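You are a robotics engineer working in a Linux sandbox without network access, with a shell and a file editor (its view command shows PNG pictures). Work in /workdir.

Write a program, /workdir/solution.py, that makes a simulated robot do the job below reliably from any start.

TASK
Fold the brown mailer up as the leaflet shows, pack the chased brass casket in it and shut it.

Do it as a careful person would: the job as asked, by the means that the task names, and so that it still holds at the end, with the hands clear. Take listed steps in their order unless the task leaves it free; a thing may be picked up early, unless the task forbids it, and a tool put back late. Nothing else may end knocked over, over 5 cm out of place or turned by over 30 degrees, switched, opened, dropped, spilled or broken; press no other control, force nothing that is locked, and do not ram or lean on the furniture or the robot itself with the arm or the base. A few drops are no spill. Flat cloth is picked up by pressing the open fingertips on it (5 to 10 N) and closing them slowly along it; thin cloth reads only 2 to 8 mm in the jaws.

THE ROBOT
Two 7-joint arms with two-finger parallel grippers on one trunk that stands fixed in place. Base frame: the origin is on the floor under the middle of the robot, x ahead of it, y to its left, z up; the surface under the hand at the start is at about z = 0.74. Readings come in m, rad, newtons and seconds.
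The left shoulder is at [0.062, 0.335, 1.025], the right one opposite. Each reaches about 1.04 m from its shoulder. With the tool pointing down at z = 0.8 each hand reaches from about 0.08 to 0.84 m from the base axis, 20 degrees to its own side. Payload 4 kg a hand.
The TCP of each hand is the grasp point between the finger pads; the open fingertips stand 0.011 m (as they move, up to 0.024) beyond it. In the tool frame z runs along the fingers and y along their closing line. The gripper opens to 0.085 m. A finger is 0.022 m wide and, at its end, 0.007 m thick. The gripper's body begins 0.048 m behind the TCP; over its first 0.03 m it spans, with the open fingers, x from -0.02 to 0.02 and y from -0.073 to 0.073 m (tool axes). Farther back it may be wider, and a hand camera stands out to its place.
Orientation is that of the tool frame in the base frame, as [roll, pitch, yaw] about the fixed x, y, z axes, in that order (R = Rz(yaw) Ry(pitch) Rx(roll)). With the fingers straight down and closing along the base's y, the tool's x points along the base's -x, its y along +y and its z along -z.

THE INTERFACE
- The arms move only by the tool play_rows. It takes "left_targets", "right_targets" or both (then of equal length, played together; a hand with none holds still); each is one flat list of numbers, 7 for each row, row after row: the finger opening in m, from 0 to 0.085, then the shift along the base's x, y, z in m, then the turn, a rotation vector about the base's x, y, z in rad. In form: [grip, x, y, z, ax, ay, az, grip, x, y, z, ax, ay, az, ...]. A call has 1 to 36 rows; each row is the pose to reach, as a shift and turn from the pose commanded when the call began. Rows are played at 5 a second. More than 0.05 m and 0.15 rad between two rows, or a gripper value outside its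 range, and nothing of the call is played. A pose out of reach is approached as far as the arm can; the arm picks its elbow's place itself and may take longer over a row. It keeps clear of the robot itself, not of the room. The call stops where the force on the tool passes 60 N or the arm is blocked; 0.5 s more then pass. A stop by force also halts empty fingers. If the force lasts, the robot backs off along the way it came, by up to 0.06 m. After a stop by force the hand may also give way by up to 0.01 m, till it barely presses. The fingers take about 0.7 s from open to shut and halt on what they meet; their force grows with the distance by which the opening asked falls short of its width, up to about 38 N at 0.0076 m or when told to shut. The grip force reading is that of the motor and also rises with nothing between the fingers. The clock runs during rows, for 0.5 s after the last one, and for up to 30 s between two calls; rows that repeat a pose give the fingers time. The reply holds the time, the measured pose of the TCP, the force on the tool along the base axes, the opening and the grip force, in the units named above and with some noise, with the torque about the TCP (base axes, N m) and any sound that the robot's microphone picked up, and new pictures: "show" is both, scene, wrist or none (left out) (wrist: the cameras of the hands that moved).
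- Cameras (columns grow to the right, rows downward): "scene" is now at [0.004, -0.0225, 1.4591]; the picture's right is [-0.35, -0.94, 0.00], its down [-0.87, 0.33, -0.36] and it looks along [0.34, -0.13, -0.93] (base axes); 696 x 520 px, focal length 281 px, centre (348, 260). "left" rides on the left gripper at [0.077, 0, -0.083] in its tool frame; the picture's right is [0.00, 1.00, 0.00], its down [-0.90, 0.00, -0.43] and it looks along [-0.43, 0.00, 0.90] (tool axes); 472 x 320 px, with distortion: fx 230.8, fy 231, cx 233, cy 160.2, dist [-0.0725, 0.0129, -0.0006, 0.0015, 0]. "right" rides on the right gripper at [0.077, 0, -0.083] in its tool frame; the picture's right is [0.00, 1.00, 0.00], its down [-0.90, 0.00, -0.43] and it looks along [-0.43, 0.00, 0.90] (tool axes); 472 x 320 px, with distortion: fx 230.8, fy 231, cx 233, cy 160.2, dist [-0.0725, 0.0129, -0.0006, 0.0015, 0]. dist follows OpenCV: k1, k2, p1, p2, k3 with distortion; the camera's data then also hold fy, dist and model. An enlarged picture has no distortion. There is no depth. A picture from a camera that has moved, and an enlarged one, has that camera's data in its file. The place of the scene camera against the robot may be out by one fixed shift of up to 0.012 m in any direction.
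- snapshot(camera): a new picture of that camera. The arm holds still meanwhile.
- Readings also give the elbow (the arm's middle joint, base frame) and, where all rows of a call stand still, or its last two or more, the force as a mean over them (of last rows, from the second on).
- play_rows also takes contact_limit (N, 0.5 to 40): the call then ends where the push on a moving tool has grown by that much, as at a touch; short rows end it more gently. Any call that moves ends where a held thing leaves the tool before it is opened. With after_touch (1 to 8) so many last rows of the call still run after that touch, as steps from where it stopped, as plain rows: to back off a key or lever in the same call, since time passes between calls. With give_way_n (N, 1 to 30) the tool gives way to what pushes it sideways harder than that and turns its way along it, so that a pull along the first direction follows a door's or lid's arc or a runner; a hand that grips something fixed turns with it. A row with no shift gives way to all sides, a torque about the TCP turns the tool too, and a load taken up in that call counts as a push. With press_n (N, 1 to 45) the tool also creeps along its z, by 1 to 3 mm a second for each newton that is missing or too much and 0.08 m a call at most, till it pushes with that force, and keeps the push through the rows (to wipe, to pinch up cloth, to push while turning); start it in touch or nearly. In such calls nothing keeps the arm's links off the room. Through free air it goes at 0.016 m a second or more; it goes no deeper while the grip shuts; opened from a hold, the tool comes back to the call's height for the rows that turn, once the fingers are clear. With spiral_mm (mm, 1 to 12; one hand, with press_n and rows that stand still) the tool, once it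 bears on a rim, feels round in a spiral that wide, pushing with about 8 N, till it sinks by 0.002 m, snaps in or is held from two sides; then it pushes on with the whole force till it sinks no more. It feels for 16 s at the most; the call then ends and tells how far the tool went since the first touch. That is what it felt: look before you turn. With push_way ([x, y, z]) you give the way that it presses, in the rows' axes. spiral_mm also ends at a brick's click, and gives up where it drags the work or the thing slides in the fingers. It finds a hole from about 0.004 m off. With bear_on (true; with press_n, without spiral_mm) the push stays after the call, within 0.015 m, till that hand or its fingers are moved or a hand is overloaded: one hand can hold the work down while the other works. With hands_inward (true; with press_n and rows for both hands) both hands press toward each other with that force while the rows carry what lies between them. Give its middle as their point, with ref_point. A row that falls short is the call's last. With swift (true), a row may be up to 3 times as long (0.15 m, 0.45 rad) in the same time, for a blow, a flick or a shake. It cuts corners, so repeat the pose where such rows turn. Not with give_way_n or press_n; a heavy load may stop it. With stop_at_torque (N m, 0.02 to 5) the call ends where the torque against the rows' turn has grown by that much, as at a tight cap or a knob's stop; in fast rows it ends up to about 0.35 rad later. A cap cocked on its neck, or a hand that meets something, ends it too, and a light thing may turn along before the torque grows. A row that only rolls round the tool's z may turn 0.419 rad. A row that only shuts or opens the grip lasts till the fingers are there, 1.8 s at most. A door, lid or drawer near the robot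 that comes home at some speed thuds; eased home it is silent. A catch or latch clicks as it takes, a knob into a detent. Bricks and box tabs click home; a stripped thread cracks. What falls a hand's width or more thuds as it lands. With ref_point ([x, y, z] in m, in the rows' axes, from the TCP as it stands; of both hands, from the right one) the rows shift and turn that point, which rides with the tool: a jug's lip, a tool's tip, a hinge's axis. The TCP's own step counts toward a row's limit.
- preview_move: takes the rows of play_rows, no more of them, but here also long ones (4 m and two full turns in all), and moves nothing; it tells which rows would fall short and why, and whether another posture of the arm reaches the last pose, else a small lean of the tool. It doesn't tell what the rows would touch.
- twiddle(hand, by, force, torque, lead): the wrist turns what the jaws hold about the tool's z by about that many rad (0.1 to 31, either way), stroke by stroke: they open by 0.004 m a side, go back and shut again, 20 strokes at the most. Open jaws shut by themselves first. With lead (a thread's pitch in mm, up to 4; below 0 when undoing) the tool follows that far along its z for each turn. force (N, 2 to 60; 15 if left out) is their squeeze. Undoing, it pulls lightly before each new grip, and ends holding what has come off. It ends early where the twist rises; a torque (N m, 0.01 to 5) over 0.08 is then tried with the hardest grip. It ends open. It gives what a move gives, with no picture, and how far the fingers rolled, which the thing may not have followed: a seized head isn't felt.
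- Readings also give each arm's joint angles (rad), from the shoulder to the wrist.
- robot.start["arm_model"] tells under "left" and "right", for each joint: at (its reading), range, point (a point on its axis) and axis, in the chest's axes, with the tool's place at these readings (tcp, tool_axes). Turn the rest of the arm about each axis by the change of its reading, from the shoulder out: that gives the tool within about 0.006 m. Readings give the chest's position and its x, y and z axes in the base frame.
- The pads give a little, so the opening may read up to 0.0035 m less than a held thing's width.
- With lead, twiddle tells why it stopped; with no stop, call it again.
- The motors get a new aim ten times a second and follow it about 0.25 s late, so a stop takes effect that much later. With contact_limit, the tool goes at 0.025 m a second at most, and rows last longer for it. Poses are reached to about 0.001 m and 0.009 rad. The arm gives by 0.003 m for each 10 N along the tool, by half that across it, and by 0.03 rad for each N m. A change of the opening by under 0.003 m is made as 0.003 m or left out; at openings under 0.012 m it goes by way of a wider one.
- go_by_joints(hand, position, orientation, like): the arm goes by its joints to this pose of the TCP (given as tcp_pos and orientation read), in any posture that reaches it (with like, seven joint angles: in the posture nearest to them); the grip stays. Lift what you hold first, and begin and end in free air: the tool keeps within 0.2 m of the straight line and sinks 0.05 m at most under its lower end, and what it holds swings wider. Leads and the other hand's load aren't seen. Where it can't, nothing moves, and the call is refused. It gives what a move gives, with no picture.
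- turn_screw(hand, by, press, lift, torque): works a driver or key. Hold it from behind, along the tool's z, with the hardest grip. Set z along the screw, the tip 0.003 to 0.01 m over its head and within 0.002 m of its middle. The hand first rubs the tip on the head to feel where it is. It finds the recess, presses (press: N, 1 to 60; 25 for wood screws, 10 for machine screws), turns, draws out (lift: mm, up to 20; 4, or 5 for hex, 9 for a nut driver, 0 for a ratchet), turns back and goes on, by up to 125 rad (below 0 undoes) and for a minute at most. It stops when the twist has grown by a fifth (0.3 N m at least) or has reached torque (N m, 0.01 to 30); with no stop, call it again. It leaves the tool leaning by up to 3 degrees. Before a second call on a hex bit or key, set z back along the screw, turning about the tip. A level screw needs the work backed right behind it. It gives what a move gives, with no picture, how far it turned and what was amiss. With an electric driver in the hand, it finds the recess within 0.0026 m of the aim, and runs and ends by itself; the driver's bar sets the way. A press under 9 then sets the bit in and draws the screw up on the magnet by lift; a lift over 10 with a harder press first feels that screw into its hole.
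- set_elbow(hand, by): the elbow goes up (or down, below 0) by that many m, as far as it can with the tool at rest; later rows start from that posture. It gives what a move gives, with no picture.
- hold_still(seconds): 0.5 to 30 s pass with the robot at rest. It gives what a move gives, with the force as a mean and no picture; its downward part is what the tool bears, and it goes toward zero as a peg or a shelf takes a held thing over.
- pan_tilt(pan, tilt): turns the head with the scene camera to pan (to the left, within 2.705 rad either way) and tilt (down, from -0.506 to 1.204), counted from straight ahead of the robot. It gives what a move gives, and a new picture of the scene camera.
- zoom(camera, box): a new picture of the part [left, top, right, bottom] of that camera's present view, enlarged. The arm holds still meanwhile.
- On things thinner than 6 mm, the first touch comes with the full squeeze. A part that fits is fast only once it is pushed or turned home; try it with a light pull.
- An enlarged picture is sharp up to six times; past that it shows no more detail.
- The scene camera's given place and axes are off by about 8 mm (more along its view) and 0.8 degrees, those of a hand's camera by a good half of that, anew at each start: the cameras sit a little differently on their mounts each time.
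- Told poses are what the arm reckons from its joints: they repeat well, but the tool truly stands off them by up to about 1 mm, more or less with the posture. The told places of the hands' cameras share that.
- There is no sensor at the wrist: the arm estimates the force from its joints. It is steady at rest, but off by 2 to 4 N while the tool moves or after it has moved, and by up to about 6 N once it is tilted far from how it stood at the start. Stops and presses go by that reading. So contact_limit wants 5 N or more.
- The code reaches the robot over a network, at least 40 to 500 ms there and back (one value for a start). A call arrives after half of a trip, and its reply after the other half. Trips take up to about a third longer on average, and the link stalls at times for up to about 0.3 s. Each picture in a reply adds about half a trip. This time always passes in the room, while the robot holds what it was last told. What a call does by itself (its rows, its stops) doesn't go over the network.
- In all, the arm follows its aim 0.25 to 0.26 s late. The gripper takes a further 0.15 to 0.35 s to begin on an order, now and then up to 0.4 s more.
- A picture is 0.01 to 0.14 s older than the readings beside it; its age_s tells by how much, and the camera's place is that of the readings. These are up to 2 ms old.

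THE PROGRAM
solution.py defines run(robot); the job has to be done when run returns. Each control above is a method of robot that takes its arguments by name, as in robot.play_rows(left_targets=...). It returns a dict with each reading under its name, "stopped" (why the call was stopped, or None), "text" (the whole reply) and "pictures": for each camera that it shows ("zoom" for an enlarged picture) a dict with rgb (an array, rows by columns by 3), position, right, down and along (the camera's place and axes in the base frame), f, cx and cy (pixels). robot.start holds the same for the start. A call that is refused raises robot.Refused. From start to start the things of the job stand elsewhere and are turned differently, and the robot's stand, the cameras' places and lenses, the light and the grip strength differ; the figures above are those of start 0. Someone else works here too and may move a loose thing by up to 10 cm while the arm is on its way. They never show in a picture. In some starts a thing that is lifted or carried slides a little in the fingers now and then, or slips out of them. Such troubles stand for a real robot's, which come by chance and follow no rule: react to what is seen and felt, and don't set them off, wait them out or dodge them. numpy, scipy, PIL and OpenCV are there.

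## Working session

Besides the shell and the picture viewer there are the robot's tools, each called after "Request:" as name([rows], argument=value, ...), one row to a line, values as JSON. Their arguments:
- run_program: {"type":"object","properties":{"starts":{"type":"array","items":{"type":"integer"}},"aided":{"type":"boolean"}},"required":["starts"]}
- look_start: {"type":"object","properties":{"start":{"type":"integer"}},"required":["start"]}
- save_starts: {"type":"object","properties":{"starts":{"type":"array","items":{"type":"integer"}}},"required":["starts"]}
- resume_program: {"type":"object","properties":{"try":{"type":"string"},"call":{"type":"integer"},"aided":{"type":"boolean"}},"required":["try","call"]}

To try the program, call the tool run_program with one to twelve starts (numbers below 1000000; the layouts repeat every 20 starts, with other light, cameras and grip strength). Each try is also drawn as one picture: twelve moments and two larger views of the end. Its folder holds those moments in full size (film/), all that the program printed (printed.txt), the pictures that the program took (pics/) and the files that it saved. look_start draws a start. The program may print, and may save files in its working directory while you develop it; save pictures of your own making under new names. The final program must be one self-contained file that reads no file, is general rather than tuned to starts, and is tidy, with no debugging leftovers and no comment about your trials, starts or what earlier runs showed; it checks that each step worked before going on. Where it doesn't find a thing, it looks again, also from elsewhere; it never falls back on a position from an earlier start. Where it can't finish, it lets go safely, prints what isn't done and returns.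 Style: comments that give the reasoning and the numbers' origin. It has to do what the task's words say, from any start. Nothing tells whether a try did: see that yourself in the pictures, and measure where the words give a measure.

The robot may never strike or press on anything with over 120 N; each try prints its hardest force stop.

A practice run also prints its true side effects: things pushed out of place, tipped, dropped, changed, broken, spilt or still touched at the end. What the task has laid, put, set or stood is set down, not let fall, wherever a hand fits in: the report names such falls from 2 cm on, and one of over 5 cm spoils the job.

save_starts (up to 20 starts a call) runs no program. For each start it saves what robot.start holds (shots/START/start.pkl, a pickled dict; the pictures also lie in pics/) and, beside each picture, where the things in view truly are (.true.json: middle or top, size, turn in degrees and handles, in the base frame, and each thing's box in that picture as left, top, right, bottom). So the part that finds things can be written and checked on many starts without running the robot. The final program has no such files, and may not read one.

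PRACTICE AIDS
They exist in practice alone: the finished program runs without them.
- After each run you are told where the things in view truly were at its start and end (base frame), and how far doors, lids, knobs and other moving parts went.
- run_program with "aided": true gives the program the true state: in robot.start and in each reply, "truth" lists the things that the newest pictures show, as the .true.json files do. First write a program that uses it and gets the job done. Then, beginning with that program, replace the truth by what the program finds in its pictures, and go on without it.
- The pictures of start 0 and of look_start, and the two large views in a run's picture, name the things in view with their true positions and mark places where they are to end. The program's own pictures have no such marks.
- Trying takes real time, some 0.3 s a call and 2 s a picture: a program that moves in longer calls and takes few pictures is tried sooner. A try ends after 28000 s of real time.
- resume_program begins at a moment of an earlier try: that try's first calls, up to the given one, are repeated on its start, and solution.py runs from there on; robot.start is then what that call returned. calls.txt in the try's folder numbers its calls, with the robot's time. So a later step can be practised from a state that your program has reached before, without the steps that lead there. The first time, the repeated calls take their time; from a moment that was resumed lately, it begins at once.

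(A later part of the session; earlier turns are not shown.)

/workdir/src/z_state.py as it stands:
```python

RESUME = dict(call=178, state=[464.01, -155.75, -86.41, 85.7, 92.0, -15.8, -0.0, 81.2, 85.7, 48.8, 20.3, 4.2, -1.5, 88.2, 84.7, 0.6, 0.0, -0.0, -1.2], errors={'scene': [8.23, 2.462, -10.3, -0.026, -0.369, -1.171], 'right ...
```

```bash
cd /workdir && cat src/z_dev.py; cat src/z_exp.py; cat dev/res.py; cat dev/d.sh; cat dev/b.sh; ls; ls runs 2>/dev/null | tail -20
```

```text
import pickle, sys, time, traceback
np.set_printoptions(precision=1, suppress=True, linewidth=250)
def log(*a):
    with open('log.txt', 'a') as f: print(*a, file=f)
def short(n): return ''.join(w[0] for w in n.replace('wing', 'lid wing').replace('tuck', 'tuck flap').split()).upper()
class Spy:
    """counts calls, keeps the truth"""
    def __init__(s, robot):
        s.r = robot; s.start = robot.start; s.Refused = robot.Refused; s.n = 0; s.T = {}; s.age = {}; s.note(robot.start); s.job = None; s.rec = []
    def note(s, r):
        for t in r.get('truth') or []:
            k = t['name'].replace('brown mailer ', '').replace('lid wing', 'wing').replace('tuck flap', 'tuck'); s.T[k] = t; s.age[k] = s.n
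    def __getattr__(s, name):
        def f(**k):
            s.n += 1; r = getattr(s.r, name)(**k); s.note(r)
            if name == 'zoom': s.rec.append(dict(name=k['camera'], pic={**r['pictures']['zoom'], 'rgb': cv2.imencode('.png', r['pictures']['zoom']['rgb'])[1]}, reply={a: b for a, b in s.job.arms.reply.items() if a not in ('pictures', 'truth', 'arm_model')}))
            elif name != 'pan_tilt':
                hs = [h for h in ('left', 'right') if h + '_targets' in k or k.get('hand') == h]; X = s.job.box; ex = ' | '.join(l[:130] for l in r['text'].split('\n') if l and not l.startswith(('time_s', 'left_', 'right_', 'chest', 'head pan', 'left joints', 'right joints', 'stops so')))
                with open('detail.txt', 'a') as o:
                    print(s.n, f"{r['time_s']:.0f}", name[:4], *[f"{h[0]} {X.local(Arms.measured(type('A', (Arms,), dict(reply=r, __init__=lambda s: None))(), h).tip)} o{r[h + '_opening'] * 1000:.1f} F{np.array(r[h + '_force']) @ X.R}" for h in hs], '|', s.angles(), '|', (s.pose() - X.place if s.T else ''), s.T.get('brown mailer', {}).get('tilt'), ex, file=o)
            return r
        return f
    def angles(s): return ' '.join(f"{short(n)}={t['now']:.0f}" for n, t in sorted(s.T.items()) if abs(t.get('now', 0)) >= 3 and s.age[n] == s.n)
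    def pose(s):
        m = s.T['brown mailer']; A = [(0, 0)]; Q = [m['centre'][:2]]; last = s.age['brown mailer']
        piv = {'back wall': (0, 54), 'front wall': (0, -54), 'right outer wall': (93.1, 0), 'left outer wall': (-93.1, 0)}
        for sd, k in (('right', 1), ('left', -1)):
            if abs(s.T.get(sd + ' outer wall', {}).get('now', 9)) < 2: piv.update({sd + ' wall top': (k * 150.2, 0), sd + ' inner wall': (k * 157, 0)})
        for n, p in piv.items():
            if s.age.get(n, -9) >= last and 'pivot' in s.T[n]: A.append(p); Q.append(s.T[n]['pivot'][:2])
        if len(A) < 3: return np.array([m['centre'][0] * 1000, m['centre'][1] * 1000, m['yaw']])
        A = np.array(A) @ [1, 1j]; Q = np.array(Q) @ [1, 1j] * 1000
        k = np.sum((Q - Q.mean()) * np.conj(A - A.mean())); k /= abs(k); c = Q.mean() - k * A.mean()
        return np.array([c.real, c.imag, np.degrees(np.angle(k))])
class Dev(Job):
    def true_state(self):
        spy = self.arms.robot; x = self.state.copy(); x[:3] = spy.pose()
        for n in self.shape.names[1:]:
            if n in spy.T: x[self.shape.index(n)] = spy.T[n].get('now', 0)
        return x
    def report(self, before=None, outcomes=()):
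        spy = self.arms.robot; self.k = getattr(self, 'k', 0) + 1
        tr = self.true_state() if spy.T else None; names = list(outcomes[0]) if outcomes else []
        pickle.dump(dict(stage=self.stage, views=spy.rec, before=before, outcomes=outcomes, est=self.state, truth=tr, errors=self.eyes.errors, T=spy.T, fresh={n: spy.n - a for n, a in spy.age.items()}, call=spy.n, pins=self.pins), open(f'look{self.k:02d}.pkl', 'wb')); spy.rec = []
        r = self.arms.reply; head = f"{self.k} c{spy.n} t{r['time_s']:.0f} {self.stage} {self.state[:3]}"; tail = f'k{self.arms.clicks}' * bool(self.arms.clicks)
        if tr is None: return log(head, *[f'{short(n)}={self.fold(n):.0f}' for n in names], tail)
        e = self.state - tr
        log(head, 'e', e[:3], *[f'{short(n)}={tr[i]:.0f}{e[i]:+.0f}' for n in self.shape.names[1:] for i in [self.shape.index(n)] if abs(e[i]) > 9 or n in names], tail)
    def survey(self):
        super().survey(); self.report()
    def look(self, *outcomes):
        before = self.state.copy()
        try: super().look(*outcomes)
        finally: self.report(before, outcomes)
    def back_off(self):
        log('  SETBACK', self.stage, 'c%d' % self.arms.robot.n, str(sys.exc_info()[1])[:200], [f.lineno for f in traceback.extract_tb(sys.exc_info()[2])]); super().back_off()
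    def perform(self, step):
        f = getattr(step.act, 'func', step.act); begin(self, f.__name__ + ''.join(f'{x:+d}' for x in getattr(step.act, 'args', ()))); super().perform(step)
def begin(job, name):
    job.stage = name
    with open('detail.txt', 'a') as o: print('#', job.stage, np.round(job.arms.reply['left_joint angles'], 2).tolist(), np.round(job.arms.reply['right_joint angles'], 2).tolist(), file=o)
_find = find_casket
def find_casket(view, around, span, floor=0.0):
    c = _find(view, around, span, floor); k = SPY.T.get('chased brass casket')
    with open('detail.txt', 'a') as o: print('casket', view.camera, c and c.place, k and (k['centre'], k['yaw']), file=o)
    return c
def run(robot):
    global SPY
    spy = SPY = Spy(robot)
    if 'RESUME' in globals():
        spy.start = dict(robot.start, pictures={c: dict(j, rgb=np.zeros((520, 696, 3) if c == 'scene' else (320, 472, 3))) for c, j in RESUME['wide'].items()}); spy.n = RESUME['call']
        spy.age = {k: spy.n for k in spy.age}
    job = spy.job = Dev(spy); job.stage = 'start'
    try:
        if 'RESUME' in globals():
            job.state = np.array(RESUME['state']); job.eyes.errors.update({c: np.array(e) for c, e in RESUME['errors'].items()}); job.k = 50; job.table = 0
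            return exp(job)
        if 'exp' in globals(): return exp(job)
        for step in job.plan(): job.perform(step)
        log('DONE', job.arms.reply['time_s'])
    except Exception:
        log('FAILED', job.stage, spy.n, traceback.format_exc()[-300:])

def exp(job):
    arms = job.arms; steps = list(job.plan())
    job.stand_aside(); job.state = job.true_state(); job.table = None
    job.look = lambda *o: setattr(job, 'state', job.true_state())
    job.first_place = lambda: np.array([400., -130, -90]); job.next_place = lambda g: job.state[:3] + np.clip(g - job.state[:3], (-60, -60, -22), (60, 60, 22))
    for _ in range(3):
        if abs(job.state[2] + 90) > 12: begin(job, 'slide'); job.slide(); job.look()
    job.park(1, -1)
    for s in (1, -1):
        begin(job, f'side{s:+d}'); job.look()
        hand, cut = HAND[s], Section(job.box, (s * 93, 0), (s, 0), 0)
        job.pin_base(-s)
        job.raise_edge(hand, cut, SIDE_ROW, (8, 24, 24))
        def bearing(root, bend, lean, depth):
            return cut.under(*chain(SIDE_ROW, (root, bend, bend)), lean, depth)
        arms.move(hand, [bearing(3, 8.5, 14, 20)], 4)
        keys = [(3, 8.5, 14, 20), (12, 12, 25, 20), (25, 14, 28, 12), (40, 12, 25, 12), (60, 10, 20, 18), (90, 8, 12, 22)]
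        P = [bearing(*k) for k in blend(keys, 6)[1:]]
        for k in range(0, 30, 3): arms.move(hand, P[k:k + 3], 10)
        arms.wait(3)
        arms.move(hand, [bearing(r, 4, 12, 22) for r in (75, 60, 45)] + [bearing(30, 0, 12, 0), bearing(30, 0, 12, 0).moved(60 * EZ)], 20)
        job.park(1, -1)
    log('DONE')
# res.py RUN CALL : writes src/z_state.py with what a resumed program needs
import sys,glob,pickle,json,numpy as np
run,call=sys.argv[1],int(sys.argv[2]); best=None
for r in run.split(','):
    for f in sorted(glob.glob(f'/workdir/runs/{r}/look*.pkl')):
        d=pickle.load(open(f,'rb'))
        if d['call']<=call: best=d
w=best.get('wide')
if not w:
    w={}
    for f in sorted(glob.glob(f'/workdir/runs/{run.split(",")[0]}/pics/*.json')):
        j=json.load(open(f))
        for c in ('scene','left','right'):
            if f.endswith(f'_{c}.json') and 'position' in j: w[c]=j
w={c:{k:(np.asarray(v).tolist()) for k,v in j.items() if k in ('position','right','down','along','f','cx','cy')} for c,j in w.items()}
st=best['truth'] if best['truth'] is not None else best['est']
open('/workdir/src/z_state.py','w').write(f"\nRESUME = dict(call={call}, state={np.round(st,2).tolist()}, errors={ {c:np.round(e,3).tolist() for c,e in best['errors'].items()} }, wide={w})\n")
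print(best['stage'],best['call'],list(w))
#!/bin/bash
# d.sh RUN STAGE [filter of angle names to drop] [width] [max lines]
awk -v s="$2" '/^#/{p=($2==s);next} p' /workdir/runs/$1/detail.txt | sed -E "s/ (${3:-ZZ})=-?[0-9]+//g; s/ +/ /g; s/\[ /[/g" | cut -c1-${4:-170} | head -${5:-22}
#!/bin/bash
cd /workdir; cat "$@" > solution.py; python3 -c "import ast;ast.parse(open('solution.py').read())"
dev
geo.py
pics
runs
shots
solution.py
src
start0
047_start0
048_start0
049_start1
049_start12
049_start14
049_start19
049_start2
049_start3
050_start1
050_start14
050_start19
050_start3
051_start1
051_start3
052_start1
052_start10
052_start12
052_start14
052_start17
052_start8
```

```bash
cd /workdir && for r in 1 12 17 10; do echo "== $r"; tail -8 runs/052_start$r/log.txt | cut -c1-200; done; echo; dev/d.sh 052_start12 shut "[LR][BF]E|[LR][IO]W|[LR]WT|FW" 200 26
```

```text
== 1
20 c243 t525 wing-1 [ 464.1 -147.8  -90.2] e [-0.1 -2.4 -0.5] L=-26+2 RIW=86+10 LLW=102+0 k4
21 c262 t576 wing+1 [ 467.  -151.4  -90.1] e [ 1.  -2.4 -0.1] L=-33+1 RIW=86+9 RLW=102+1 k4
22 c274 t610 tuck [ 464.8 -150.3  -90.1] e [-0.5 -2.6 -0.4] TF=54+3 k4
23 c295 t640 pack [ 465.2 -150.3  -90. ] e [-0.2 -2.6 -0.3] k4
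24 c308 t677 shut [ 467.9 -149.6  -89.9] e [-0.7 -2.  -0.2] L=39-3 TF=59+2 k4
25 c320 t713 shut [ 468.9 -149.2  -90.4] e [-0.4 -1.9 -0.1] L=69-0 TF=102+2 LIW=86+10 k4
26 c329 t737 press_lid [ 468.8 -149.7  -90.4] e [-0.6 -2.3 -0.1] L=92-1 RIW=86+9 LIW=86+11 k4
DONE 737.1
== 12
26 c323 t764 shut [ 458.8 -137.2  -89.7] e [ 0.8 -0.5  0.3] L=27-2 TF=62+2 RWT=93-15 RIW=86+17 LWT=94-24 LIW=86+25 k4
27 c335 t802 shut [ 460.5 -137.3  -89.2] e [-0.2 -0.6  0.5] L=33-1 TF=64+3 RWT=93-16 RIW=86+17 LWT=94-23 LIW=86+27 k4
28 c347 t841 shut [ 462.1 -137.2  -88.8] e [ 0.1 -0.5  0.6] L=34-1 TF=64+4 RWT=93-16 RIW=87+16 LWT=94-23 LIW=86+27 k4
FAILED shut 347                                                                                                                           ~~~~~~~~~~~~~~~^^^^^^
  File "solution.py", line 1399, in perform
    raise trouble or Setback("it does not stay as it should")
<run_path>.Setback: it does not stay as it should

== 17
FAILED shut 347 ^^^^^^^^^^^^^^^^^^^^^^^^^^^^^^^^^^^^^^^^^^^^^^^^^^^^^
  File "solution.py", line 196, in move
    return self.go({hand: poses}, step, **options)
           ~~~~~~~^^^^^^^^^^^^^^^^^^^^^^^^^^^^^^^^
  File "solution.py", line 183, in go
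    raise Setback(why)
<run_path>.Setback: a pose is out of reach

== 10
28 c367 t895 shut [ 468.6 -129.9  -83. ] e [-0.8  0.1 -0.1] L=34+0 TF=62+2 RIW=86+16 LWT=94-13 LIW=86+24 k4
29 c379 t934 shut [ 468.5 -130.1  -83.1] e [-0.8 -0.1 -0.2] L=35+0 TF=63+3 RIW=86+16 LWT=94-13 LIW=86+25 k4
30 c391 t972 shut [ 468.7 -130.4  -83.1] e [-1.3 -0.   0.1] L=35+0 TF=64+3 RIW=86+16 LWT=94-13 LIW=86+24 k4
FAILED shut 391                                                                                                                           ~~~~~~~~~~~~~~~^^^^^^
  File "solution.py", line 1399, in perform
    raise trouble or Setback("it does not stay as it should")
<run_path>.Setback: it does not stay as it should


312 729 play r [-0.5 105.1 199.7] o0.0 F[1.4 -0.4 0.4] | BW=91 LLW=101 L=-29 RLW=102 TF=55 | [0.9 1.4 0.1] 0 
313 735 play r [-0.7 -53.2 117.1] o0.0 F[0.1 -1.8 2.8] | LLW=101 L=34 RLW=102 TF=90 | [0.9 0.9 0.1] 0 
314 741 play l [-0.6 84. 25.3] o50.4 F[0.6 0.1 -0.4] | BW=91 LLW=101 L=34 RLW=102 TF=90 | [0.9 0.9 0.6] 0 
315 743 play l [-0.6 66.5 25.8] o50.4 F[-0.3 4.3 -0.6] | BW=91 LLW=101 L=34 RLW=102 TF=91 | [-0.1 0.4 0.1] 0 
316 745 play r [-0.7 -67.6 77.6] o0.0 F[-0.4 1.2 2.2] | BW=91 LLW=101 L=53 RLW=102 TF=95 | [-1. 0.7 -0.2] 0 
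317 751 hold | BW=91 LLW=101 L=53 RLW=102 TF=95 | [-1. 0.7 -0.2] 0 
318 756 play r [-0.6 -57.5 65.4] o0.0 F[-1. -1.1 0.4] | BW=91 LLW=101 L=29 RLW=102 TF=63 | [-2.1 0.7 -0.5] 0 
319 761 play l [-200.6 39.6 119.4] o0.0 F[0.6 -0.2 1.4] r [-0.8 -86.2 125.5] o0.0 F[-0.4 -0.6 -0.6] | LLW=101 L=27 RLW=102 TF=62 | [-2.2 1. -0.1] 0 
320 764 play l [-211. -21.2 149.1] o0.0 F[-0.3 -0.8 1.7] r [209.4 -19.8 150.3] o0.0 F[0.1 0.2 1. ] | LLW=101 RLW=102 TF=62 | [-2.1 0.7 0.1] 0 
324 771 play r [-0.8 -36.5 164.7] o0.0 F[-1.1 -1. 0.6] | BW=91 LLW=101 L=27 RLW=102 TF=62 | [-0.9 0.7 -0.5] 0 
325 773 play r [-0.1 -52.4 117.1] o0.0 F[-0.6 -0.2 1.6] | LLW=101 L=40 RLW=102 TF=84 | [0.2 0.2 -0.3] 0 
326 780 play l [-0.1 84.4 25.2] o50.4 F[0.9 -0.1 0.7] | BW=91 LLW=101 L=40 RLW=102 TF=84 | [0.2 0.2 -0.3] 0 
327 781 play l [-0.6 66. 26.1] o50.4 F[-0.3 1.8 0.1] | BW=91 LLW=101 L=40 RLW=102 TF=84 | [0.2 0.2 -0.3] 0 
328 784 play r [-0.7 -67. 78.2] o0.0 F[1. -1.4 3.5] | BW=91 LLW=101 L=59 RLW=102 TF=91 | [-0.9 0.5 -0. ] 0 
329 789 hold | BW=91 LLW=101 L=59 RLW=102 TF=90 | [-0.9 0.5 -0. ] 0 
330 794 play r [-0.5 -58.7 66.2] o0.0 F[-0.1 -2.9 2. ] | BW=91 LLW=101 L=60 RLW=102 TF=108 | [-0.8 0.5 0.2] 0 
331 800 play l [-200.7 38.8 119.2] o0.0 F[-1.2 -0.7 1.5] r [-0.5 -85.9 125. ] o0.0 F[-0.3 0.2 0.4] | LLW=101 L=33 RLW=102 TF=64 | [2.2 0.7 0.3] 0 
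332 802 play l [-210.6 -20. 149.6] o0.0 F[1.1 -0.3 0.2] r [209.8 -21.4 150.5] o0.0 F[1.4 -0. -0.3] | LLW=101 RLW=102 TF=64 | [1.9 0.5 0. ] 0 
336 809 play r [-0.5 -47.2 154.7] o0.0 F[-1.7 1.3 -0.5] | BW=91 LLW=101 L=33 RLW=102 TF=64 | [0.4 0.5 -0.5] 0 
337 812 play r [-0.8 -52.4 116.8] o0.0 F[0.6 -0. 0.2] | LLW=101 L=42 RLW=102 TF=80 | [3.5 1. -0.8] 0 
338 818 play l [-0.6 84.9 25.5] o50.4 F[-1.3 -0.7 0.1] | BW=91 LLW=101 L=42 RLW=102 TF=79 | [3.5 1. -0.8] 0 
339 820 play l [-0.9 66.2 26.4] o50.7 F[-0.3 3.5 0.7] | BW=91 LLW=101 L=40 RLW=102 TF=85 | [-0.5 1. -0.2] 0 
340 822 play r [-0.7 -67.1 78.1] o0.0 F[0.9 -1.4 1.7] | BW=91 LLW=101 L=60 RLW=102 TF=90 | [-1.5 1. -0.2] 0 
341 828 hold | BW=91 LLW=101 L=60 RLW=102 TF=90 | [-1.5 1. -0.2] 0 
342 832 play r [-1. -58.2 65.9] o0.0 F[0.7 -0. 3. ] | BW=91 LLW=101 L=62 RLW=102 TF=108 | [-0.5 0.9 -0.3] 0 
343 838 play l [-200.3 38.5 119.1] o0.0 F[0.1 -1.4 -0.1] r [-0.3 -86. 125.1] o0.0 F[-0. -1. -0.1] | LLW=101 L=34 RLW=102 TF=64 | [1.5 0.7 -0.2] 0 
```

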